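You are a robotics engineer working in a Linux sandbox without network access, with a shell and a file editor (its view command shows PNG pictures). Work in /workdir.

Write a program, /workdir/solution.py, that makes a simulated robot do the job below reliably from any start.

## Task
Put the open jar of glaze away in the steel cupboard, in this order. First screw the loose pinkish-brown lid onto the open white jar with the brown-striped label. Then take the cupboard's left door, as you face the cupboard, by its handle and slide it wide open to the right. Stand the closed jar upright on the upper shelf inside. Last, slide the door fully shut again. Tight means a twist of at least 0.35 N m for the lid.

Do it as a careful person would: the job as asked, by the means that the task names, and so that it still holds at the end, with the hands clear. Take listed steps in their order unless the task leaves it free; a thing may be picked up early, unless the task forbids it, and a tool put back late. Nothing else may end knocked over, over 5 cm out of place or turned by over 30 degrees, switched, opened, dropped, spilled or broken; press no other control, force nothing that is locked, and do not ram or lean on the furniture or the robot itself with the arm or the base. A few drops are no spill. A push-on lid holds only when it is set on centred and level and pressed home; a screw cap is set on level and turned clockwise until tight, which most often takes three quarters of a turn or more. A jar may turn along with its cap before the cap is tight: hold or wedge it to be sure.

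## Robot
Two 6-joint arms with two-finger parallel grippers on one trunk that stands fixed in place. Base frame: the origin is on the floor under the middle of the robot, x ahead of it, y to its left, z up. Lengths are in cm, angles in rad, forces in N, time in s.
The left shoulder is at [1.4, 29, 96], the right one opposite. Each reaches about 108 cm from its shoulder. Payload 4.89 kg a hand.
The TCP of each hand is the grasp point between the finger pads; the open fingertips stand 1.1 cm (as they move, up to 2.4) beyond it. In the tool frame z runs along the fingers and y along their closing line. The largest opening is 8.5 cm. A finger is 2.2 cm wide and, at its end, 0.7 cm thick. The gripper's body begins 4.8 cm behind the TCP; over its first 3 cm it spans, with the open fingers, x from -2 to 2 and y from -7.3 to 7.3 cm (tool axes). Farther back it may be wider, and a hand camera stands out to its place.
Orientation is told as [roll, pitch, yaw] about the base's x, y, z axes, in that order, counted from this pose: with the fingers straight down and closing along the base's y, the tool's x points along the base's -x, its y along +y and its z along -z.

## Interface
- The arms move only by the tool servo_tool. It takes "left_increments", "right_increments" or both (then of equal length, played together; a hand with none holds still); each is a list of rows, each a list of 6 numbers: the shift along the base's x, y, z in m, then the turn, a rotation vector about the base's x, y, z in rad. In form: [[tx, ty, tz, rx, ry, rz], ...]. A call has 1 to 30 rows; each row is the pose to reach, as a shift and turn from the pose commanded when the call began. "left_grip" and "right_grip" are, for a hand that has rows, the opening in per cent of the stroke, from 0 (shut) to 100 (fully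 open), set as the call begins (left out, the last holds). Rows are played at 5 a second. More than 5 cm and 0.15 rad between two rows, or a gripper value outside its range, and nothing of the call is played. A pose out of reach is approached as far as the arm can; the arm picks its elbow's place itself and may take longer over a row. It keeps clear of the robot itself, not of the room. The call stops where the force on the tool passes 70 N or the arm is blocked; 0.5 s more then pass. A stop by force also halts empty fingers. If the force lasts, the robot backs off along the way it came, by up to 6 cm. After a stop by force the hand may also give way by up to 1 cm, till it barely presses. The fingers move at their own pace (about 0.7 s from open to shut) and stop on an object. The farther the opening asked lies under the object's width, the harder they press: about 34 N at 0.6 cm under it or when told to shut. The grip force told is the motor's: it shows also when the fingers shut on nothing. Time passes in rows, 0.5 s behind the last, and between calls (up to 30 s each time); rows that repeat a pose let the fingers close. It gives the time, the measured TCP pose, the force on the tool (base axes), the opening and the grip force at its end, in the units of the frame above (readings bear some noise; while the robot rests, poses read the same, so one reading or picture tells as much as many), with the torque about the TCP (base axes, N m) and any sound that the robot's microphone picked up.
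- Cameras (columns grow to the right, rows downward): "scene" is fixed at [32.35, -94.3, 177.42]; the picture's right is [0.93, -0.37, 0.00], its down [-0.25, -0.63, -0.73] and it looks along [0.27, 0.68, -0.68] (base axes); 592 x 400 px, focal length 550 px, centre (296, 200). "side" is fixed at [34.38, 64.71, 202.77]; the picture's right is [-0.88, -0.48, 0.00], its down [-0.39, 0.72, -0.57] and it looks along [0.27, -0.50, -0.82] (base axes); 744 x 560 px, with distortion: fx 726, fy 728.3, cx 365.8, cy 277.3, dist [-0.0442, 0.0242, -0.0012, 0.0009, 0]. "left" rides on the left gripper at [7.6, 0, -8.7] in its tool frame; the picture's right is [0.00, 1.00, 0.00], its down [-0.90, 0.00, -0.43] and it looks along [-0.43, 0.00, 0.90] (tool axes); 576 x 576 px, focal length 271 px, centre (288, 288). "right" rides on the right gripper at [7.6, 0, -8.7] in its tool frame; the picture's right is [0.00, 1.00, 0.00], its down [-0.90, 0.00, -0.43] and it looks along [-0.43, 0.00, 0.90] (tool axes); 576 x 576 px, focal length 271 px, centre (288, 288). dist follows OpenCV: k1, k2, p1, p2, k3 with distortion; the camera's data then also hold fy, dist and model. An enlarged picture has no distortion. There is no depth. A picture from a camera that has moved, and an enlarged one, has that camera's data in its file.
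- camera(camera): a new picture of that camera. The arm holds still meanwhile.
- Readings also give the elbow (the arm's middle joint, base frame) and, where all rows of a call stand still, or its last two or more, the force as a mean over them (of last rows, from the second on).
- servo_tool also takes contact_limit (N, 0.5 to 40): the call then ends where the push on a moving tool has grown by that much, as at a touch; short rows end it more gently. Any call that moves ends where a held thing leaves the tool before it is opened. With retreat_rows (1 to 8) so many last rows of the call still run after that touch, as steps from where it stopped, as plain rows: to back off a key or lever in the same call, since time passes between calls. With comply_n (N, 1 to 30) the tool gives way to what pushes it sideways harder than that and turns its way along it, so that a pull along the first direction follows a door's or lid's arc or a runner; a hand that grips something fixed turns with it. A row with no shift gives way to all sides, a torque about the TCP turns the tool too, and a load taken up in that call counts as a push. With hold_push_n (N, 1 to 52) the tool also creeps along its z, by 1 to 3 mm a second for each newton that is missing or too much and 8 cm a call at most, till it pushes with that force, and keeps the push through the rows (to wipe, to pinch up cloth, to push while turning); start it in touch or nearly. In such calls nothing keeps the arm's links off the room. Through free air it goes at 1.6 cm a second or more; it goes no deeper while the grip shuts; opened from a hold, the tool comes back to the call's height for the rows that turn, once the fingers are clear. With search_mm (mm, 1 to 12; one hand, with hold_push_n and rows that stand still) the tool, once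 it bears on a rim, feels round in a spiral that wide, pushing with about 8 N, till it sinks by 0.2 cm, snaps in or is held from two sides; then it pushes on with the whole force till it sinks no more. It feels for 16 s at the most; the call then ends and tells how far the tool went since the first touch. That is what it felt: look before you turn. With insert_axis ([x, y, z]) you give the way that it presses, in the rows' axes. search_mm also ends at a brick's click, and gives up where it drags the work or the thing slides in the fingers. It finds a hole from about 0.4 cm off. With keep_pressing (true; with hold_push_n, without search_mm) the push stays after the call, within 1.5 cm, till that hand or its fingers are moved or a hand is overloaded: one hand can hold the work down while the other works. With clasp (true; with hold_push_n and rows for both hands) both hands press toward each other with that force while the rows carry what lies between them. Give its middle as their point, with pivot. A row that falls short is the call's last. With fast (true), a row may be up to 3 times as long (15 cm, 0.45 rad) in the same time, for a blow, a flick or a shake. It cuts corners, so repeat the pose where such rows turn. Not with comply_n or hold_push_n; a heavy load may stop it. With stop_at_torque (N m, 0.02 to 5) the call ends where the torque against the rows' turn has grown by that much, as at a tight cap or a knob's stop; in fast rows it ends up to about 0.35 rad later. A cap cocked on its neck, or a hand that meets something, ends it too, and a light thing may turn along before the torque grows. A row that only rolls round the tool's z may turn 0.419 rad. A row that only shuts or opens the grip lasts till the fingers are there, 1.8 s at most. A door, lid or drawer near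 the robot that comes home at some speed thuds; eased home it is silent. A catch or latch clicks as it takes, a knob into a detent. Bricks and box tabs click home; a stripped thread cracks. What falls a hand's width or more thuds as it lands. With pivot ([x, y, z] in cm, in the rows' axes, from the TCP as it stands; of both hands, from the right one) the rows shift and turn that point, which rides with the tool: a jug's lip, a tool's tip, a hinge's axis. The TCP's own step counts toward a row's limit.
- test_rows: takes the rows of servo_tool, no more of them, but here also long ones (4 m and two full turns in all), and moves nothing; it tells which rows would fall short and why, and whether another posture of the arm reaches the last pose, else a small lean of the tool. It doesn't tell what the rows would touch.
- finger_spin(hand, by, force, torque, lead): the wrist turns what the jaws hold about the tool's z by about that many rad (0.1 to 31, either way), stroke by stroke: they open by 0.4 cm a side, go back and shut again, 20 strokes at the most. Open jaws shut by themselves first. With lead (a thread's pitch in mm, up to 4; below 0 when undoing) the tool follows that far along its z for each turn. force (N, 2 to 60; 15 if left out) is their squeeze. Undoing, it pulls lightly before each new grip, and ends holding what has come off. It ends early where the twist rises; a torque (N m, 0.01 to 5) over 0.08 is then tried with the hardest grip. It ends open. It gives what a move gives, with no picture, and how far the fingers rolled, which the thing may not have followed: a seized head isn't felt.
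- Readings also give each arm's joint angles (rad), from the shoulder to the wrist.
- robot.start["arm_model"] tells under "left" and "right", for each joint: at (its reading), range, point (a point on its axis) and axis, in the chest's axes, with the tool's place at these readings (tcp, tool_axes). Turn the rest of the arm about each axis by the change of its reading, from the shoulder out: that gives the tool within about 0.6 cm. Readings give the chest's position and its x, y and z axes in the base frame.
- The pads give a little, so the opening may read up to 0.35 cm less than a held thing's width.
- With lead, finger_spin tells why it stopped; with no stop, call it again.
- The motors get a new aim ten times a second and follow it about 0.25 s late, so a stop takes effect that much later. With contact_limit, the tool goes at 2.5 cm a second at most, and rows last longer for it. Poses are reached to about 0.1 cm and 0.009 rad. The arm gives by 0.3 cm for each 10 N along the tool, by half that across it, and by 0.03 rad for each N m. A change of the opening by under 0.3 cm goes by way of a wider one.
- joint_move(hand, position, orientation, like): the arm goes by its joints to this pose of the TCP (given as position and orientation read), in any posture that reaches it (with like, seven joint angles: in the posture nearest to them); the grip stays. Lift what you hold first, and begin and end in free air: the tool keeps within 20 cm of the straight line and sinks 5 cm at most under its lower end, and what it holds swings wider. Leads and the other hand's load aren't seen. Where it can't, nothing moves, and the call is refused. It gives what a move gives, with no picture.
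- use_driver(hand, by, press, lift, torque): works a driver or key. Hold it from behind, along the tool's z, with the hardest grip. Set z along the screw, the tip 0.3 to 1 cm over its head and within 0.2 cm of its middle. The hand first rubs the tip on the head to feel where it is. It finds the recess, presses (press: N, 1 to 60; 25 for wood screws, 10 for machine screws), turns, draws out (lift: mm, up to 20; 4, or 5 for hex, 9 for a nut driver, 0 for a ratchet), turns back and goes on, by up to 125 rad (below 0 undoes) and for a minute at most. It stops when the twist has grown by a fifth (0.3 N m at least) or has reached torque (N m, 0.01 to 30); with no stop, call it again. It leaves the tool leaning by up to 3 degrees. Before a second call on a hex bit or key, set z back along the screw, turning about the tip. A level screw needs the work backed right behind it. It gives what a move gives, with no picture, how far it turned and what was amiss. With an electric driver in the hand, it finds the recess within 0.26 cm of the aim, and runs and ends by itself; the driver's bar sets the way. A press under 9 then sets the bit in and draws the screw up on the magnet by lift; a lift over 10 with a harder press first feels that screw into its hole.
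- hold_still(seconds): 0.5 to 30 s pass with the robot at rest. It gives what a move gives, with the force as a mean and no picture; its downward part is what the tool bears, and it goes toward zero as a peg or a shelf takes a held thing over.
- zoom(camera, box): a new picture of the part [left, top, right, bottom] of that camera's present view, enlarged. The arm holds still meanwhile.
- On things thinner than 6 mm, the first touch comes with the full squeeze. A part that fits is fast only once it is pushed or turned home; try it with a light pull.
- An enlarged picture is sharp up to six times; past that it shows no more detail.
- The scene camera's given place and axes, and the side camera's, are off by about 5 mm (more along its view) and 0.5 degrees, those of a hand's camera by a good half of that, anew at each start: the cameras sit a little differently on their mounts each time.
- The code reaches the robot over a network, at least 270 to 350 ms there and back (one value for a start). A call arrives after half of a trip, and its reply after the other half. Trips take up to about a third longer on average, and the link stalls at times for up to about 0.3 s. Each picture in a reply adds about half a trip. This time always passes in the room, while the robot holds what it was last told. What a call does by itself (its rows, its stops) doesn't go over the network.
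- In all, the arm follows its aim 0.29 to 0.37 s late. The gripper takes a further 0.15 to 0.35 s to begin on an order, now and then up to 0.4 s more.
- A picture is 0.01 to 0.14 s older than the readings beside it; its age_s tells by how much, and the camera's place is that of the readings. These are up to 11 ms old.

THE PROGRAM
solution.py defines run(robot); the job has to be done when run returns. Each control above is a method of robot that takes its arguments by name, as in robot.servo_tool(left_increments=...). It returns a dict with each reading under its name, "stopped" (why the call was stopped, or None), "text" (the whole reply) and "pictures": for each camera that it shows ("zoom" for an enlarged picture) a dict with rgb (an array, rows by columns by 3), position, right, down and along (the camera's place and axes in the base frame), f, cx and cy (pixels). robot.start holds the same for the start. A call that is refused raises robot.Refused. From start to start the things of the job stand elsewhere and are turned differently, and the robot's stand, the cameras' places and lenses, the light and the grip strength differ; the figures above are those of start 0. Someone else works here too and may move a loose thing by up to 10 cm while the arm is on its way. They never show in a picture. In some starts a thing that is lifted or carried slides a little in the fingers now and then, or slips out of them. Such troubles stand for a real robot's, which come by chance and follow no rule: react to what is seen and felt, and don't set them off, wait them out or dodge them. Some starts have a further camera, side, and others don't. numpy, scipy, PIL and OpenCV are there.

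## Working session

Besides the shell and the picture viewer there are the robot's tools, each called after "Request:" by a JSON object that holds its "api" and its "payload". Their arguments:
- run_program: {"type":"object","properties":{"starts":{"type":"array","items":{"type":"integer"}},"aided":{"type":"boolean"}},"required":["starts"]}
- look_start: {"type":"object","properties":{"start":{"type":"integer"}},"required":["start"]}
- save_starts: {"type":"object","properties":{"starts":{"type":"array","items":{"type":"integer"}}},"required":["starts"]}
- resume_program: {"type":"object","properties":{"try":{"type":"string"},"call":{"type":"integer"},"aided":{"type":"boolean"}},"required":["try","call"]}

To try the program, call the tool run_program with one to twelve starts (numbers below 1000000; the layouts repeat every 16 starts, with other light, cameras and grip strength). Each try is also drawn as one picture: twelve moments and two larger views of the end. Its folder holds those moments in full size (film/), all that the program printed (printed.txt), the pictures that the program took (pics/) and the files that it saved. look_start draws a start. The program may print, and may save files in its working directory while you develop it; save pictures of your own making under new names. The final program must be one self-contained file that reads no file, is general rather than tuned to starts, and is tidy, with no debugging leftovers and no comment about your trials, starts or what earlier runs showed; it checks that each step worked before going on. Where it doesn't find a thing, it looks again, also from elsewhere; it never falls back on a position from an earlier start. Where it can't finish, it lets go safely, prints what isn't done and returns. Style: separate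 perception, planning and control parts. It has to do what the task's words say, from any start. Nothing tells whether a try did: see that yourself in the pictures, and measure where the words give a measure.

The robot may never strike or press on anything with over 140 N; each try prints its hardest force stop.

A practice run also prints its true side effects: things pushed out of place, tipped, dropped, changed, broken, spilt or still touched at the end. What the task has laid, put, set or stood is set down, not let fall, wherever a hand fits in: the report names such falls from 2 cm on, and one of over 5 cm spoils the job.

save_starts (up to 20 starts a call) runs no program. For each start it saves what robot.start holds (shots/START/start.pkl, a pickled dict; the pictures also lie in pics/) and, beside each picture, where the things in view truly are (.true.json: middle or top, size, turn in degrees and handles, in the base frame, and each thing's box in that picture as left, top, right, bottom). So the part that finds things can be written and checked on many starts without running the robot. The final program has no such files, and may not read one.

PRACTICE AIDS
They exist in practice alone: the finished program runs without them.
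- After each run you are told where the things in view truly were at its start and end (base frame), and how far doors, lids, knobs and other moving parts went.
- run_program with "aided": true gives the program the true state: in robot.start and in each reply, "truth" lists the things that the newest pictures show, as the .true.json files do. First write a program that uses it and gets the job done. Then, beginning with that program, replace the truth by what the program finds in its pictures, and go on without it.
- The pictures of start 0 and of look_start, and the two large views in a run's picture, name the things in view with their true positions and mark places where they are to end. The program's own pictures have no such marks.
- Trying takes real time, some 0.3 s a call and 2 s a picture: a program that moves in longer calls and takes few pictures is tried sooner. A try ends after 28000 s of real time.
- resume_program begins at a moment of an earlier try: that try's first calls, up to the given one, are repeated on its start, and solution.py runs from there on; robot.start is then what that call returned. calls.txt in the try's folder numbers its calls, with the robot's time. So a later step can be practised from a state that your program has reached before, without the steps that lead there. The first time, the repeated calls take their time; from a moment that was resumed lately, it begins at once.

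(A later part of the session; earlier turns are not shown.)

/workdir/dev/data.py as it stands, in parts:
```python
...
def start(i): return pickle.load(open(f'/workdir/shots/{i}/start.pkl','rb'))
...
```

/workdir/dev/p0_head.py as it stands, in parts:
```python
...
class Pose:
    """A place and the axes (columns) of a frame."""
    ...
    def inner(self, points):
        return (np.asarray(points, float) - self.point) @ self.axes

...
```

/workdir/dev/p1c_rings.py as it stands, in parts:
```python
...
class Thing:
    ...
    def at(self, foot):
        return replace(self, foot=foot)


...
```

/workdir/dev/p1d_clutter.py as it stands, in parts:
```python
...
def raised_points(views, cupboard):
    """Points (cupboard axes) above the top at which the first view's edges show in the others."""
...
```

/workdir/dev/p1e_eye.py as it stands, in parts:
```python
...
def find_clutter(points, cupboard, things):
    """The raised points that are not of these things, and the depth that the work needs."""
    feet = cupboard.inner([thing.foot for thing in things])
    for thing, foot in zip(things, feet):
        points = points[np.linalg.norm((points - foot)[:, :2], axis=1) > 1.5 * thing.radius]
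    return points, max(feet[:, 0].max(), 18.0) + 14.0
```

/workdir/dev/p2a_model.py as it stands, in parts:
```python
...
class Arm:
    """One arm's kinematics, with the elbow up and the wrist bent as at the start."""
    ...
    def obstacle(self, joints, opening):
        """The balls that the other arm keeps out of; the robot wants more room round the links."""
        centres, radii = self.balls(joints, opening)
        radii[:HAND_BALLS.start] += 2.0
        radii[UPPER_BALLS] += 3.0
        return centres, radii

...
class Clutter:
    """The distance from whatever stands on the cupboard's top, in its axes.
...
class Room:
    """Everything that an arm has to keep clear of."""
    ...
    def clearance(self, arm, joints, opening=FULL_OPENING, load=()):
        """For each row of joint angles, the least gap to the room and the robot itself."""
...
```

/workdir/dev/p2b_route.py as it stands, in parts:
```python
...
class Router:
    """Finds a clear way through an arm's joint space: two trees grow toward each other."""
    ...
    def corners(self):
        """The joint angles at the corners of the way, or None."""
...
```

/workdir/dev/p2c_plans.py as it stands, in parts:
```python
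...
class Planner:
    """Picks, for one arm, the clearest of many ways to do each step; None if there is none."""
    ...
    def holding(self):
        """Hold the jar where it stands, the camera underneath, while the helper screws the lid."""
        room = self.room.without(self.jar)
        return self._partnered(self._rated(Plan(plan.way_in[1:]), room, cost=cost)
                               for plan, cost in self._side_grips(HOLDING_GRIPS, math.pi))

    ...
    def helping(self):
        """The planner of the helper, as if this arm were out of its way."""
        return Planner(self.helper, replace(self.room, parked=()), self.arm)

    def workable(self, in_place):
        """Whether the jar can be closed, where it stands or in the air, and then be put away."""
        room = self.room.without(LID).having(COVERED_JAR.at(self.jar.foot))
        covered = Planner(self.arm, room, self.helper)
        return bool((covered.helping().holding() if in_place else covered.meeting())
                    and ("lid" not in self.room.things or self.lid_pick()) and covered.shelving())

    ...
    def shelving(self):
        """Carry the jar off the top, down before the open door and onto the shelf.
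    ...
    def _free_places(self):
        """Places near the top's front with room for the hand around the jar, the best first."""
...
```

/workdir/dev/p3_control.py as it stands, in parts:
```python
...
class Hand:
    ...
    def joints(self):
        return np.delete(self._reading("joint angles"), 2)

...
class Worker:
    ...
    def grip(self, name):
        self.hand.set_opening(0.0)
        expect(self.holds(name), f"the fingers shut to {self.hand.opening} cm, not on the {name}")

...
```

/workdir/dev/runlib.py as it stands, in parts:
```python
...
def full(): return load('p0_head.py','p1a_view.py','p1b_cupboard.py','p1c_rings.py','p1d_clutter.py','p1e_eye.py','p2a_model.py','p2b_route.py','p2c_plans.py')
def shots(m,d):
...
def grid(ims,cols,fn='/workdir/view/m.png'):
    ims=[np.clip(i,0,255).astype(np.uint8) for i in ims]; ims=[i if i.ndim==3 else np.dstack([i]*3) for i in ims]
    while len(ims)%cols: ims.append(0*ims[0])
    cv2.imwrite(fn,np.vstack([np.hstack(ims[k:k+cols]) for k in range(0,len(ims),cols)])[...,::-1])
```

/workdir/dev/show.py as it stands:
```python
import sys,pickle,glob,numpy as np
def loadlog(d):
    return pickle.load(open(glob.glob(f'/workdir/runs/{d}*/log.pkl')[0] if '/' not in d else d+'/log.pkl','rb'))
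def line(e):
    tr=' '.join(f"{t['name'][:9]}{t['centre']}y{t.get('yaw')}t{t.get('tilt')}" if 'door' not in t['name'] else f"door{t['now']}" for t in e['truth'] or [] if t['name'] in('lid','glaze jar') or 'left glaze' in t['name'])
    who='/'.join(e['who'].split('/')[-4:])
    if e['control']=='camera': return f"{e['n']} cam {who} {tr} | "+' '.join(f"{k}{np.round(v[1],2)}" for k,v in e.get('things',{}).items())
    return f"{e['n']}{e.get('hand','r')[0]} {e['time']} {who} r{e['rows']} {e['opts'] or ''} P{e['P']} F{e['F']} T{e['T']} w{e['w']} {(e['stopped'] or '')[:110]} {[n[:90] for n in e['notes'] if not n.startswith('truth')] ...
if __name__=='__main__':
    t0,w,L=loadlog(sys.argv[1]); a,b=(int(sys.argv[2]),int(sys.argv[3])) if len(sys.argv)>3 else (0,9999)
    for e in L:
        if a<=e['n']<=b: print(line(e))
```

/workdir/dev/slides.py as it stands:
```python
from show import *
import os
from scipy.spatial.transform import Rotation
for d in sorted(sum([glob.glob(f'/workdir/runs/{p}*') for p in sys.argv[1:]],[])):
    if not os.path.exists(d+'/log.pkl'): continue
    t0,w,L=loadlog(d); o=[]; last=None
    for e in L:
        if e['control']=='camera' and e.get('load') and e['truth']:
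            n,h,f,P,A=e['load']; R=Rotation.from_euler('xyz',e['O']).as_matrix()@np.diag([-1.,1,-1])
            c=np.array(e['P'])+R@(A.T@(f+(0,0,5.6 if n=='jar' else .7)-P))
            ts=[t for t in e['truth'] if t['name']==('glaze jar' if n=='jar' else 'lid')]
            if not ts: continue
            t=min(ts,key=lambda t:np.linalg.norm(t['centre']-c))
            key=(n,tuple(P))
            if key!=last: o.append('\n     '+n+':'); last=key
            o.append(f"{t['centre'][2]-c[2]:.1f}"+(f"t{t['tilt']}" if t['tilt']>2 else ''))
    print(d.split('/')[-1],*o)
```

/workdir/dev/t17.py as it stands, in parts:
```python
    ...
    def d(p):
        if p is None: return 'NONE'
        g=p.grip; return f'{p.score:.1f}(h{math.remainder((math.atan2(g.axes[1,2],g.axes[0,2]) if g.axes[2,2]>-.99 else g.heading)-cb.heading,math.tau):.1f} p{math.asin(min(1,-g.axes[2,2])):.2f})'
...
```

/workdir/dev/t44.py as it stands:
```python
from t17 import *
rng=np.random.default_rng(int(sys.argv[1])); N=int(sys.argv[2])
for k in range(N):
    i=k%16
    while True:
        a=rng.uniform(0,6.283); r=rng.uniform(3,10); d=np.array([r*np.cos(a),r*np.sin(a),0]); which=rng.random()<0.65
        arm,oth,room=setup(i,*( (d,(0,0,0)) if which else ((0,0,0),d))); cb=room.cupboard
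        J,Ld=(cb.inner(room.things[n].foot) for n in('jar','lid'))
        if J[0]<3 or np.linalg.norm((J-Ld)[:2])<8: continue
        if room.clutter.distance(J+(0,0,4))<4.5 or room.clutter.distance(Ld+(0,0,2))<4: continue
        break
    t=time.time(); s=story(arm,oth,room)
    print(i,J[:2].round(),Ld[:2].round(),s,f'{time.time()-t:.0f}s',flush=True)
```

```bash
cd /workdir/dev; python3 show.py 024_start9 | grep -v " cam " | sed -n '20,34p;75,175p' | cut -c1-200; python3 slides.py 024_; grep -c . /tmp/t44.txt; grep "NONE\|UNW" /tmp/t44.txt | grep -v "hold NONE meet [0-9-]" | cut -c1-200
```

```text
30r 75.0 seat_lid/touch_down/feel/servo r4 {'contact_limit': 3.0} P[85.01, -13.44, 104.14] F[-0.2, 0.5, 0.0] T[0.01, 0.03, 0.02] w6.49  
31r 78.2 seat_lid/touch_down/feel/servo r24 {'contact_limit': 3.0} P[84.99, -13.4, 102.69] F[0.6, -0.7, 1.5] T[-0.18, 0.11, 0.01] w6.49 stopped in row 12 (right hand): the force on the tool changed by
32r 80.8 set_lid_on/release/set_opening/servo r6 {'right_grip': 92.35294117647058} P[84.9, -13.35, 102.68] F[-0.4, 0.3, -0.4] T[0.04, 0.0, 0.0] w7.9  
33r 82.7 close_jar/set_lid_on/servo r3  P[83.91, -13.32, 107.46] F[-1.1, 0.2, -0.2] T[0.0, 0.01, 0.01] w7.9  
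34r 89.9 travel/go/follow/servo r23  P[84.83, -13.29, 106.93] F[0.1, 0.1, 0.4] T[-0.02, -0.01, 0.01] w7.9  
36r 97.0 travel/go/follow/servo r15  P[67.09, -44.66, 127.8] F[-0.1, -0.2, 0.2] T[0.02, 0.0, -0.03] w7.9  
37r 99.3 survey/travel/set_opening/servo r6 {'right_grip': 100.0} P[67.11, -44.65, 127.79] F[-0.3, 0.0, -0.4] T[0.01, 0.0, 0.0] w8.5  
39r 102.0 close_jar/survey/servo r5  P[67.45, -31.19, 129.21] F[-0.4, 0.0, 0.2] T[-0.05, -0.01, 0.02] w8.5  
41r 104.9 close_jar/survey/servo r6  P[65.96, -16.69, 127.19] F[-0.2, 0.3, -1.5] T[-0.01, -0.02, 0.01] w8.5  
43r 107.8 close_jar/survey/servo r6  P[74.44, -27.71, 119.9] F[0.1, 1.1, 0.5] T[0.0, -0.01, 0.02] w8.5  
46r 117.5 travel/go/follow/servo r6  P[67.2, -25.14, 127.83] F[-0.1, 0.5, -0.2] T[0.02, 0.02, 0.01] w8.5  
48r 120.4 close_jar/survey/servo r6  P[67.6, -10.45, 128.86] F[-0.3, -0.2, -0.7] T[0.03, -0.01, 0.04] w8.5  
50r 123.1 close_jar/survey/servo r5  P[66.26, 2.94, 126.94] F[0.5, 0.0, 0.7] T[-0.03, -0.04, 0.01] w8.5  
52r 126.0 close_jar/survey/servo r6  P[74.65, -7.83, 119.94] F[-1.1, 0.0, -0.7] T[0.0, 0.0, 0.03] w8.5  
54r 139.1 travel/go/follow/servo r28  P[73.65, -10.43, 110.15] F[-1.1, -0.4, 1.0] T[0.02, -0.03, 0.02] w8.5  
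101r 259.2 screw_lid/screw_stroke/twist/servo r2 {'stop_at_torque': 1.04} P[77.57, -14.36, 101.82] F[-1.1, -1.0, 0.8] T[-0.1, -0.11, 0.48] w6.4  
102r 260.7 screw_lid/screw_stroke/twist/servo r2 {'stop_at_torque': 1.04} P[77.57, -14.36, 101.82] F[0.8, -0.5, 2.1] T[0.11, 0.05, 0.52] w6.4  
103r 263.2 screw_lid/release/set_opening/servo r6 {'right_grip': 92.35294117647058} P[77.57, -14.37, 101.78] F[-1.0, 0.0, 0.5] T[0.0, 0.02, 0.0] w7.86  
104r 265.8 let_go/let_go/_back_off/servo r7  P[77.65, -14.41, 109.78] F[0.5, 0.3, 0.0] T[0.0, -0.02, 0.0] w7.86  
105l 268.1 let_go/release/set_opening/servo r6 {'left_grip': 100.0} P[77.33, -14.36, 94.57] F[0.5, 0.7, 0.8] T[-0.01, -0.05, 0.01] w8.54  
106l 270.7 let_go/let_go/_back_off/servo r7  P[69.69, -14.2, 96.99] F[-0.1, -0.3, -0.9] T[-0.01, 0.02, 0.01] w8.54  
107l 278.2 rest/go/follow/servo r28  P[53.4, 53.23, 120.77] F[-0.6, 0.1, 0.2] T[-0.01, 0.0, -0.01] w8.54  
108l 280.9 rest/go/follow/servo r8  P[32.91, 54.11, 123.06] F[0.6, 0.4, 0.1] T[-0.01, -0.04, 0.02] w8.54  
110r 288.5 travel/go/follow/servo r28  P[61.6, 27.07, 71.14] F[0.1, 0.6, -0.1] T[-0.01, 0.0, 0.0] w7.86  
111r 290.9 travel/go/follow/servo r6  P[62.39, 15.57, 63.2] F[-0.8, 0.4, -0.3] T[-0.01, 0.01, 0.0] w7.86  
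112r 293.6 slide_door/travel/set_opening/servo r6 {'right_grip': 47.05882352941176} P[62.39, 15.58, 63.21] F[0.3, 0.9, 0.3] T[-0.01, -0.04, -0.03] w4.0  
113r 297.7 slide_door/feel/servo r16 {'contact_limit': 5.0} P[69.64, 14.91, 63.15] F[-0.9, 0.0, -0.3] T[0.02, 0.0, 0.03] w4.0  
114r 300.4 slide_door/grip/set_opening/servo r6 {'right_grip': 0.0} P[69.57, 14.91, 63.19] F[-1.6, 1.0, 0.3] T[-0.19, -0.15, 0.06] w1.08  
115r 306.2 slide_door/servo r23  P[69.56, -27.77, 63.22] F[-2.8, 1.8, 2.2] T[-0.03, 0.07, 0.12] w1.08  
116r 307.8 slide_door/push_to_stop/servo r2  P[69.54, -28.0, 63.21] F[-2.6, 1.3, 3.7] T[0.02, 0.04, 0.13] w1.08  
117r 309.4 slide_door/push_to_stop/servo r2  P[69.54, -28.0, 63.21] F[-3.1, 7.9, 0.0] T[-0.07, -0.03, -0.06] w1.08  
118r 311.1 slide_door/push_to_stop/servo r2  P[69.54, -28.0, 63.21] F[-0.5, 11.3, -0.1] T[-0.06, 0.14, -0.04] w1.08  
119r 314.7 let_go/release/set_opening/servo r6 {'right_grip': 47.05882352941176} P[69.54, -28.0, 63.21] F[-0.1, -1.1, 0.8] T[-0.01, 0.0, 0.01] w4.05  
120r 317.4 let_go/let_go/_back_off/servo r7  P[62.56, -28.57, 66.91] F[1.3, -0.1, -0.5] T[0.01, 0.02, 0.03] w4.05  
122r 319.9 travel/go/follow/servo r4  P[62.21, -27.51, 63.26] F[0.5, 0.0, -0.7] T[-0.01, 0.02, 0.02] w4.05  
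123r 324.0 slide_door/feel/servo r16 {'contact_limit': 5.0} P[69.54, -27.65, 62.93] F[0.1, -0.4, -0.6] T[-0.01, 0.02, 0.02] w4.05  
124r 326.7 slide_door/grip/set_opening/servo r6 {'right_grip': 0.0} P[69.63, -27.71, 62.94] F[0.2, -0.7, -0.3] T[-0.01, 0.17, 0.01] w1.1  
125r 328.4 slide_door/servo r2  P[69.63, -27.81, 62.95] F[6.5, 0.6, -4.9] T[-0.01, 0.11, -0.05] w1.1  
126r 330.0 slide_door/push_to_stop/servo r2  P[69.65, -27.99, 62.95] F[4.0, 2.7, -5.1] T[-0.05, 0.01, -0.16] w1.1  
127r 331.6 slide_door/push_to_stop/servo r2  P[69.65, -27.99, 62.95] F[5.8, 7.6, -5.0] T[-0.01, 0.0, -0.03] w1.1  
128r 333.1 slide_door/push_to_stop/servo r2  P[69.64, -27.99, 62.95] F[5.9, 12.8, -6.6] T[-0.04, 0.03, -0.16] w1.1  
129r 336.3 slide_door/release/set_opening/servo r6 {'right_grip': 47.05882352941176} P[69.65, -27.97, 62.95] F[-0.1, -0.1, -0.7] T[0.01, 0.05, 0.0] w4.04  
130r 338.3 slide_door/servo r4  P[62.44, -28.63, 63.53] F[-0.2, 0.4, -0.2] T[0.01, -0.03, 0.01] w4.04  
131r 346.5 travel/go/follow/servo r28  P[62.58, -8.81, 97.03] F[-0.4, 0.0, 0.4] T[-0.02, 0.02, -0.04] w4.04  
132r 348.9 travel/go/follow/servo r6  P[64.34, -11.99, 108.73] F[-0.6, 0.3, 0.0] T[0.0, 0.01, 0.02] w4.04  
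133r 351.6 approach/travel/set_opening/servo r6 {'right_grip': 100.0} P[64.36, -12.02, 108.72] F[-0.2, -0.3, -0.1] T[0.01, 0.0, 0.0] w8.54  
135r 354.7 shelve_jar/take/approach/servo r7  P[69.75, -13.34, 100.31] F[0.2, 0.7, 0.4] T[0.04, 0.02, -0.06] w8.54  
137r 359.6 take/approach/feel/servo r17 {'contact_limit': 5.0} P[76.93, -14.15, 96.9] F[-0.7, 0.2, 0.9] T[0.0, 0.02, 0.01] w8.54  
138r 362.1 take/grip/set_opening/servo r6 {'right_grip': 0.0} P[76.94, -14.16, 96.92] F[0.1, 0.4, -0.1] T[0.01, -0.01, 0.01] w7.49  
139r 363.7 move_jar/_c/carry/servo r2  P[76.93, -14.16, 98.52] F[-0.7, 0.3, -4.2] T[0.02, 0.06, 0.01] w7.49  
141r 370.7 carry/_skim/feel/servo r28 {'contact_limit': 3.0} P[63.31, -12.21, 98.39] F[-0.4, -0.2, -3.1] T[0.0, 0.03, 0.05] w7.49  
142r 372.2 carry/_skim/feel/servo r3 {'contact_limit': 3.0} P[62.32, -12.03, 98.36] F[0.2, 0.0, -4.0] T[-0.01, 0.05, 0.03] w7.49  
144r 375.2 move_jar/_c/carry/servo r7  P[62.34, -0.58, 100.14] F[0.2, 0.5, -3.4] T[0.02, 0.04, 0.02] w7.49  
146r 379.9 move_jar/_c/carry/servo r15  P[62.56, -0.81, 73.45] F[-0.4, -0.9, -3.7] T[0.02, 0.02, 0.01] w7.49  
148r 383.2 move_jar/_c/carry/servo r8  P[73.07, -0.81, 64.99] F[0.4, 0.4, -4.0] T[0.03, 0.02, 0.0] w7.49  
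150r 390.3 carry/_skim/feel/servo r28 {'contact_limit': 3.0} P[87.03, -0.82, 64.94] F[0.2, 0.3, -3.4] T[0.0, 0.03, 0.01] w7.49  
151r 391.4 carry/_skim/feel/servo r1 {'contact_limit': 3.0} P[87.02, -0.81, 64.96] F[0.6, -0.4, -3.4] T[-0.01, 0.0, 0.0] w7.49  
153r 394.0 move_jar/touch_down/feel/servo r6 {'contact_limit': 3.0} P[86.91, -0.74, 62.83] F[0.0, -0.1, -4.3] T[-0.01, 0.06, -0.02] w7.49  
154r 397.3 move_jar/touch_down/feel/servo r24 {'contact_limit': 3.0} P[87.05, -0.94, 61.43] F[0.3, -0.9, -3.4] T[0.03, 0.05, 0.0] w7.49 stopped in row 13 (right hand): the force on the tool changed by
155r 399.8 move_jar/release/set_opening/servo r6 {'right_grip': 100.0} P[87.04, -0.94, 61.42] F[0.4, 0.0, -0.2] T[0.01, 0.0, -0.01] w8.53  
156r 402.5 shelve_jar/move_jar/servo r7  P[80.25, -0.86, 64.88] F[0.7, -0.1, -0.1] T[-0.03, -0.02, 0.01] w8.53  
158r 405.7 shelve_jar/move_jar/servo r7  P[67.93, -0.68, 64.67] F[-1.4, -0.4, -0.5] T[0.02, 0.01, 0.01] w8.53  
159r 412.7 travel/go/follow/servo r28  P[62.17, -27.62, 59.88] F[0.4, 0.1, 0.1] T[0.05, 0.02, 0.01] w8.53  
160r 415.1 travel/go/follow/servo r6  P[62.56, -28.94, 63.32] F[-0.3, -0.2, -0.1] T[0.01, 0.01, -0.02] w8.53  
161r 417.8 slide_door/travel/set_opening/servo r6 {'right_grip': 47.05882352941176} P[62.56, -28.93, 63.32] F[0.0, -0.6, 0.1] T[0.04, 0.03, 0.01] w4.03  
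162r 421.7 slide_door/feel/servo r15 {'contact_limit': 5.0} P[69.51, -28.85, 62.96] F[0.9, 0.0, -0.5] T[-0.01, -0.01, 0.01] w4.03  
163r 424.4 slide_door/grip/set_opening/servo r6 {'right_grip': 0.0} P[69.51, -28.01, 62.97] F[1.6, 22.4, 0.3] T[-0.01, 0.14, -0.03] w1.09  
164r 430.2 slide_door/servo r23  P[69.52, 13.33, 63.0] F[-5.7, -1.5, -8.5] T[0.04, -0.03, -0.07] w1.09  
165r 431.9 slide_door/push_to_stop/servo r2  P[69.5, 13.59, 63.0] F[-5.2, -0.9, -7.6] T[0.03, -0.16, 0.0] w1.09  
166r 433.4 slide_door/push_to_stop/servo r2  P[69.51, 13.81, 62.99] F[-4.4, -2.0, -7.2] T[0.05, -0.08, -0.06] w1.09  
167r 435.1 slide_door/push_to_stop/servo r2  P[69.52, 13.98, 63.0] F[-2.9, -1.9, -7.8] T[-0.04, -0.1, 0.09] w1.09  
168r 436.7 slide_door/push_to_stop/servo r2  P[69.5, 14.15, 63.0] F[-6.3, -2.1, -5.3] T[0.09, -0.03, 0.06] w1.09  
169r 438.3 slide_door/push_to_stop/servo r2  P[69.5, 14.34, 62.98] F[-5.6, -2.7, -4.7] T[0.04, -0.17, 0.01] w1.09  
170r 439.9 slide_door/push_to_stop/servo r2  P[69.51, 14.48, 63.01] F[-5.0, -2.5, -5.7] T[0.06, 0.14, -0.02] w1.09  
171r 441.5 slide_door/push_to_stop/servo r2  P[69.53, 14.76, 62.98] F[-7.4, -1.4, -5.3] T[0.05, -0.01, -0.07] w1.09  
172r 443.1 slide_door/push_to_stop/servo r2  P[69.51, 14.88, 63.01] F[-6.1, -1.0, -5.7] T[0.05, 0.16, 0.04] w1.09  
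173r 444.8 slide_door/push_to_stop/servo r2  P[69.51, 15.19, 63.01] F[-4.7, -2.0, -7.4] T[0.12, -0.12, -0.01] w1.09  
174r 446.3 slide_door/push_to_stop/servo r2  P[69.53, 15.36, 63.02] F[-3.9, 0.3, -7.4] T[0.09, -0.11, 0.03] w1.09  
175r 447.9 slide_door/push_to_stop/servo r2  P[69.53, 15.57, 63.01] F[-5.3, -1.0, -4.8] T[0.0, -0.17, 0.07] w1.09  
176r 449.6 slide_door/push_to_stop/servo r2  P[69.51, 15.82, 63.01] F[-5.3, -2.0, -6.3] T[0.02, -0.04, -0.01] w1.09  
177r 453.1 let_go/release/set_opening/servo r6 {'right_grip': 47.05882352941176} P[69.51, 15.84, 63.01] F[-0.2, -0.5, 0.1] T[0.0, -0.01, -0.02] w4.07  
178r 455.7 let_go/let_go/_back_off/servo r7  P[62.53, 16.03, 67.05] F[-0.4, -0.4, 0.8] T[-0.01, -0.01, 0.05] w4.07  
180r 458.2 travel/go/follow/servo r4  P[62.64, 14.94, 63.01] F[0.5, 0.8, -0.2] T[0.01, -0.03, 0.0] w4.07  
181r 462.1 slide_door/feel/servo r15 {'contact_limit': 5.0} P[69.63, 14.89, 63.23] F[-1.0, 1.1, -0.4] T[0.0, -0.02, 0.01] w4.07  
182r 464.7 slide_door/grip/set_opening/servo r6 {'right_grip': 0.0} P[69.57, 14.91, 63.23] F[-0.8, -0.2, 0.8] T[-0.01, -0.09, 0.01] w1.08  
183r 466.3 slide_door/servo r2  P[69.55, 14.28, 63.26] F[-1.0, 1.8, 2.7] T[0.11, 0.1, -0.02] w1.08  
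184r 467.9 slide_door/push_to_stop/servo r2  P[69.55, 14.43, 63.24] F[-3.7, -2.0, 3.2] T[0.15, 0.18, 0.03] w1.08  
185r 469.6 slide_door/push_to_stop/servo r2  P[69.57, 14.63, 63.24] F[-5.0, -1.7, 1.3] T[0.18, 0.18, -0.01] w1.08  
186r 471.2 slide_door/push_to_stop/servo r2  P[69.57, 14.65, 63.24] F[-4.8, -1.4, 1.1] T[0.14, -0.12, -0.02] w1.08  
187r 472.8 slide_door/push_to_stop/servo r2  P[69.56, 14.92, 63.24] F[-5.9, -2.0, 1.8] T[0.12, 0.2, -0.02] w1.08  
188r 474.4 slide_door/push_to_stop/servo r2  P[69.56, 15.24, 63.26] F[0.2, -0.9, 2.5] T[-0.02, 0.01, 0.01] w1.08  
189r 476.1 slide_door/push_to_stop/servo r2  P[69.57, 15.38, 63.22] F[-1.4, -1.4, 2.9] T[-0.04, 0.13, 0.04] w1.08  
190r 477.7 slide_door/push_to_stop/servo r2  P[69.57, 15.66, 63.25] F[-2.3, -1.3, 2.7] T[0.11, -0.03, -0.04] w1.08  
191r 479.3 slide_door/push_to_stop/servo r2  P[69.57, 15.89, 63.24] F[2.3, -1.7, 3.4] T[-0.01, 0.01, 0.02] w1.08  
192r 480.9 slide_door/push_to_stop/servo r2  P[69.57, 16.0, 63.24] F[-0.7, -1.6, 2.2] T[0.01, -0.14, -0.02] w1.08  
193r 482.6 slide_door/push_to_stop/servo r2  P[69.57, 16.0, 63.24] F[-0.5, -7.4, 2.5] T[0.06, -0.03, 0.06] w1.08  
194r 484.2 slide_door/push_to_stop/servo r2  P[69.57, 16.0, 63.23] F[-2.3, -15.6, 4.7] T[0.16, 0.16, 0.02] w1.08  
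195r 487.7 slide_door/release/set_opening/servo r6 {'right_grip': 47.05882352941176} P[69.57, 16.0, 63.24] F[0.8, 1.0, 0.0] T[0.0, -0.01, 0.03] w4.03  
196r 489.7 slide_door/servo r4  P[62.61, 16.36, 63.16] F[-0.2, -0.5, 0.8] T[0.04, 0.03, -0.02] w4.03  
197r 496.8 rest/go/follow/servo r28  P[54.17, -49.0, 101.08] F[-0.2, -0.1, -0.6] T[0.0, 0.01, -0.02] w4.03  
198r 500.2 rest/go/follow/servo r11  P[32.77, -54.12, 123.36] F[0.4, -0.6, -0.3] T[-0.01, 0.0, 0.02] w4.03  
024_start13 
     lid: 0.0 0.1 0.1 
     jar: 0.1 0.1 0.1 0.1 0.0 0.0t3
024_start14 
     jar: -1.6 
     jar: 0.0 0.0 
     lid: 0.1 0.1 0.1 
     jar: -0.0 -0.1 -0.0 -0.0 -0.1 -0.0
024_start15 
     lid: 0.1 0.0 0.1 
     jar: 0.1 0.0 0.1 0.0 0.1 0.0
024_start2 
     jar: 0.0 
     jar: 0.1 0.1 
     lid: 0.1 0.2 0.1 
     jar: 0.1 0.1 0.1 0.1 0.1 
     jar: 0.0 0.0 -0.1 -0.2t4 -0.3t4 -0.3t7
024_start3 
     jar: -0.0 -0.1 
     lid: -0.0 0.0 0.0 
     jar: 0.2 0.1 0.1t4 -0.4t3 -0.3t3 -0.4t3
024_start5 
     lid: -0.0 -0.1 0.0 
     jar: -0.0 -0.0 -0.0 0.0 0.0 -0.0
024_start6 
     lid: 0.2 0.2 0.2 
     jar: -0.0 -0.0 0.1 0.0 -0.0 0.0
024_start7 
     lid: 0.1 0.1 0.1 
     jar: 0.0 -0.0 -0.2t29 -0.4t28 -0.1 -0.5
024_start8 
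     lid: 0.1 0.1 0.1 
     jar: 0.0 0.0 0.1 0.0 0.1 0.0
024_start9 
     lid: 0.0 0.1 0.0 
     jar: -0.1 -0.0 
     jar: 0.2 0.1 0.2 0.1 0.1 0.1
8
```

```bash
cd /workdir/dev; python3 show.py 024_start14 14 26 | cut -c1-250;  python3 show.py 024_start2 14 26 | cut -c1-250; for i in 7 9 13 14 2 6 8 5 15 3; do python3 show.py 024_start$i | grep -i "heard\|skim.*stopped" | cut -c1-200; done
```

```text
14 cam close_jar/make_jar_handy/take/approach glaze jar[85.8, -19.3, 95.6]y-96.0t0 door0.0 lid[96.9, -25.0, 100.9]y-90.0t0 lid[77.0, -37.0, 90.7]y-180.0t0 | jar[ 85.68 -19.39  90.  ] lid[ 77.18 -37.02  90.  ]
15r 45.3 take/approach/feel/servo r18 {'contact_limit': 5.0} P[85.26, -19.21, 96.98] F[0.5, 0.5, 0.6] T[0.0, 0.03, 0.0] w8.52  
16r 47.9 take/grip/set_opening/servo r6 {'right_grip': 0.0} P[85.26, -19.19, 96.99] F[-1.3, 0.7, 0.2] T[0.03, -0.01, -0.01] w7.42  
17r 49.8 move_jar/_c/carry/servo r2  P[85.31, -19.29, 98.57] F[0.5, 1.3, 0.7] T[0.03, -0.02, 0.05] w7.35  
18 cam close_jar/make_jar_handy/move_jar/_c glaze jar[85.8, -19.4, 95.6]y-95.0t0 door0.0 lid[96.9, -25.0, 100.9]y-90.0t0 lid[77.0, -37.0, 90.7]y-180.0t0 | lid[ 77.18 -37.02  90.  ]
19r 52.5 _l/let_go/let_go/servo r3  P[85.26, -19.24, 99.87] F[-0.4, 1.0, -4.5] T[0.04, 0.02, 0.0] w7.35  
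20r 54.6 let_go/touch_down/feel/servo r5 {'contact_limit': 3.0} P[85.33, -19.29, 98.57] F[0.2, -0.7, -1.7] T[0.01, 0.01, 0.01] w7.35 stopped in row 5 (right hand): the force on the tool changed by as much as was asked; the commanded pose now l 
21r 57.2 let_go/release/set_opening/servo r6 {'right_grip': 100.0} P[85.34, -19.29, 98.58] F[0.2, 1.2, 0.6] T[0.01, 0.01, -0.01] w8.54  
22r 60.0 let_go/let_go/_back_off/servo r7  P[78.5, -17.13, 102.18] F[0.2, 0.7, -0.6] T[-0.01, 0.0, 0.0] w8.54  
23 cam _l glaze jar[85.9, -19.4, 95.6]y-94.0t0 door0.0 lid[96.9, -25.0, 100.9]y-90.0t0 lid[77.0, -37.0, 90.7]y-180.0t0 | lid[ 77.18 -37.02  90.  ] jar[ 85.74 -19.42  90.  ]
24r 67.7 travel/go/follow/servo r28  P[60.62, -48.55, 126.24] F[0.2, 0.1, 0.4] T[-0.01, 0.04, -0.01] w8.54  
25r 70.0 travel/go/follow/servo r4  P[56.94, -48.82, 127.88] F[-0.7, 0.1, 0.1] T[0.0, 0.0, 0.04] w8.54  
26 cam close_jar/survey glaze jar[85.9, -19.4, 95.6]y-94.0t0 door0.0 lid[77.0, -37.0, 90.7]y-180.0t0 | lid[ 77.18 -37.02  90.  ] jar[ 85.74 -19.42  90.  ]
14 cam close_jar/make_jar_handy/take/approach glaze jar[63.7, 88.6, 95.6]y62.0t0 door0.0 lid[79.2, 93.4, 100.9]y-45.0t0 lid[73.5, 70.7, 90.7]y-135.0t0 | jar[63.62 88.42 90.  ] lid[73.78 71.01 90.  ]
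15l 55.1 take/approach/feel/servo r17 {'contact_limit': 5.0} P[63.2, 88.28, 96.93] F[0.0, 0.8, -0.7] T[0.01, -0.01, -0.03] w8.51  
16l 57.8 take/grip/set_opening/servo r6 {'left_grip': 0.0} P[63.19, 88.29, 96.97] F[-0.5, 0.2, 0.1] T[-0.03, -0.02, 0.05] w7.35  
17l 59.4 move_jar/_c/carry/servo r2  P[63.33, 88.35, 98.49] F[-0.6, 1.0, -4.1] T[-0.03, 0.04, -0.01] w7.35  
18 cam close_jar/make_jar_handy/move_jar/_c glaze jar[63.9, 88.6, 97.1]y62.0t0 door0.0 lid[79.2, 93.4, 100.9]y-45.0t0 lid[73.5, 70.7, 90.7]y-135.0t0 | lid[73.78 71.01 90.  ]
19l 62.0 carry/_skim/feel/servo r28 {'contact_limit': 3.0} P[62.94, 86.17, 98.5] F[-1.2, -0.2, -0.2] T[0.01, 0.0, 0.01] w7.66 stopped in row 7 (left hand): the force on the tool changed by as much as was asked; the commanded pose now li 
20l 64.0 _l/let_go/let_go/servo r4  P[63.33, 88.41, 99.9] F[0.5, -0.1, -3.7] T[-0.04, 0.0, -0.01] w7.33  
21l 66.0 let_go/touch_down/feel/servo r5 {'contact_limit': 3.0} P[63.25, 88.33, 98.52] F[0.4, 0.3, -2.9] T[0.01, 0.0, -0.02] w7.33 stopped in row 5 (left hand): the force on the tool changed by as much as was asked; the commanded pose now li 
22l 68.5 let_go/release/set_opening/servo r6 {'left_grip': 100.0} P[63.25, 88.34, 98.52] F[0.4, 0.5, 0.2] T[-0.01, -0.01, -0.01] w8.5  
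23l 71.1 let_go/let_go/_back_off/servo r7  P[56.47, 85.94, 102.03] F[-0.6, 0.2, 0.8] T[-0.02, 0.02, -0.02] w8.5  
24 cam _l glaze jar[63.9, 88.6, 95.6]y65.0t0 door0.0 lid[79.2, 93.4, 100.9]y-45.0t0 lid[73.5, 70.7, 90.7]y-135.0t0 | lid[73.78 71.01 90.  ] jar[63.6  88.48 90.  ]
25l 78.6 travel/go/follow/servo r28  P[69.33, 51.07, 125.96] F[-0.5, 0.4, -1.3] T[0.01, 0.04, 0.02] w8.5  
26l 80.3 travel/go/follow/servo r3  P[67.93, 48.45, 127.92] F[-0.3, -0.4, 0.6] T[-0.02, -0.02, -0.03] w8.5  
19l 62.0 carry/_skim/feel/servo r28 {'contact_limit': 3.0} P[62.94, 86.17, 98.5] F[-1.2, -0.2, -0.2] T[0.01, 0.0, 0.01] w7.66 stopped in row 7 (left hand): the force on the tool changed by as much as 
128r 347.6 slide_door/push_to_stop/servo r2  P[74.49, 11.01, 63.04] F[-3.6, -2.1, 0.1] T[-0.01, -0.16, -0.06] w1.1  ['heard: thud']
138r 379.5 slide_door/push_to_stop/servo r2  P[78.94, 10.98, 63.18] F[-3.7, -1.7, 0.6] T[-0.12, 0.14, 0.06] w1.06  ['heard: thud']
```

```bash
cd /workdir/dev; cat /tmp/t44.txt | cut -c1-230; ps aux | grep t44 | head -3; pkill -f t44.py; cat > replay.py <<'EOF'
# rebuild the room that the job had after a given log entry
from runlib import *
import dataclasses,time
from logs import start
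def rebuild(m,d,n):
    t0,w,L=loadlog(d); i=int(d.split('start')[-1])%16; s=start(i)
    V=[v for v in shots(m,d) if v.who.endswith('survey') and v.n<=n]; e=L[n-1]; cb=m.Pose(*e['cup']); raised=np.empty((0,3))
    for k in range(0,len(V),4):
        vs=[V[k+j] for j in (1,0,2,3)]; v=(-45,-55,-35,-70)[k//4%4]
        raised=np.concatenate([raised[abs(raised[:,1]-v)>25],m.raised_points(vs,cb)])
    K={1.5:m.LID,11.3:m.OPEN_JAR,11.95:m.COVERED_JAR,11.65:m.CLOSED_JAR}
    th=[K[h].at(f) for h,f in L[V[-1].n]['things'].values()]
    room=m.Room(cb,m.Clutter(*m.find_clutter(raised,cb,th)),{k:K[h].at(f) for k,(h,f) in e['things'].items()},e['door'])
    q={e['hand']:np.delete(e['q'],2),('left' if e['hand']=='right' else 'right'):np.delete(e['other']['joint angles'],2)}
    o='left' if w=='right' else 'right'
    return m.Arm(w,s),m.Arm(o,s),q[w],q[o],room,raised,vs
EOF
cat > t45.py <<'EOF'
from replay import *
m=full()
near,far,qn,qf,room,raised,vs=rebuild(m,'024_start9',34)
r2=dataclasses.replace(room,parked=near.obstacle(qn,7.9)); h=m.Planner(far,r2,near).holding()
print(h.score,h.joints.round(2),r2.clearance(far,np.array([qf,h.joints])),room.cupboard.inner(h.way_in[0].point),h.grip.heading)
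t=time.time(); print(m.Router(r2,far,qf,h.joints,8.5).corners(),time.time()-t)
t=time.time(); print(m.Router(dataclasses.replace(room,parked=near.obstacle(m.REST,8)),far,qf,h.joints,8.5).corners(),time.time()-t)
ims=[]
for n in (34,45,53):
    near,far,qn,qf,room,raised,vs=rebuild(m,'024_start9',n)
    im=np.zeros((300,600,3)); 
    for p in raised: cv2.circle(im,(int(-p[1]*5),int(300-p[0]*5)),1,(255,int(min(255,(p[2]-90)*20)),0),-1)
    j=room.cupboard.inner(room.things['jar'].foot); cv2.circle(im,(int(-j[1]*5),int(300-j[0]*5)),19,(255,255,255),1)
    ims.append(im)
    P=m.Planner(near,dataclasses.replace(room,parked=far.obstacle(qf,8.5)),far)
    print(n,j,P.workable(True),P.workable(False),bool(P.helping().holding()),bool(P.shelving()),len(P._free_places()))
grid(ims,2)
EOF
python3 t45.py
```

```text
Traceback (most recent call last):
  File "/workdir/dev/t44.py", line 10, in <module>
    if room.clutter.distance(J+(0,0,4))<4.5 or room.clutter.distance(Ld+(0,0,2))<4: continue
       ~~~~~~~~~~~~~~~~~~~~~^^^^^^^^^^^
  File "sol", line 472, in distance
RuntimeError: input and output rank must be > 0
agent     6085  0.0  0.0   4320  2672 ?        S    04:43   0:00 grep t44
1.2075021806973718 [0.7  1.   1.03 2.97 2.31 0.45] [10.60812958  3.07796151] [  7.57374328 -38.49096669  99.26224151] -2.9955427130551397
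None 2.2897186279296875
[array([-0.901, -0.506,  1.712,  1.208,  1.574, -0.003]), array([-8.98501536e-01, -5.03058254e-01,  1.71096751e+00,  1.21045956e+00,
        1.57547100e+00, -1.25724174e-03]), array([-0.81558501, -0.43900309,  1.69519517,  1.30299359,  1.60576598,
       -0.00607297]), array([-0.57407192, -0.25242882,  1.64925515,  1.5725201 ,  1.69400648,
       -0.0201015 ]), array([ 0.37634965,  0.48179304,  1.46846835,  2.63318236,  2.04125747,
       -0.07530779]), array([ 0.48690981,  0.56720173,  1.4474387 ,  2.75656703,  2.08165148,
       -0.08173259]), array([0.69408432, 0.90013314, 1.18288066, 2.95654602, 2.24067074,
       0.24648031]), array([0.69583254, 0.99912778, 1.0286243 , 2.97098602, 2.30712131,
       0.45299817]), array([0.69581712, 0.99923852, 1.02842204, 2.97099783, 2.30720664,
       0.453265  ])] 0.23195242881774902
34 [ 14.6467721  -37.42198294  90.        ] True False True True 20
45 [ 15.40527994 -37.65293262  90.        ] False False False False 18
53 [ 15.40527994 -37.65293262  90.        ] False False False True 20
```

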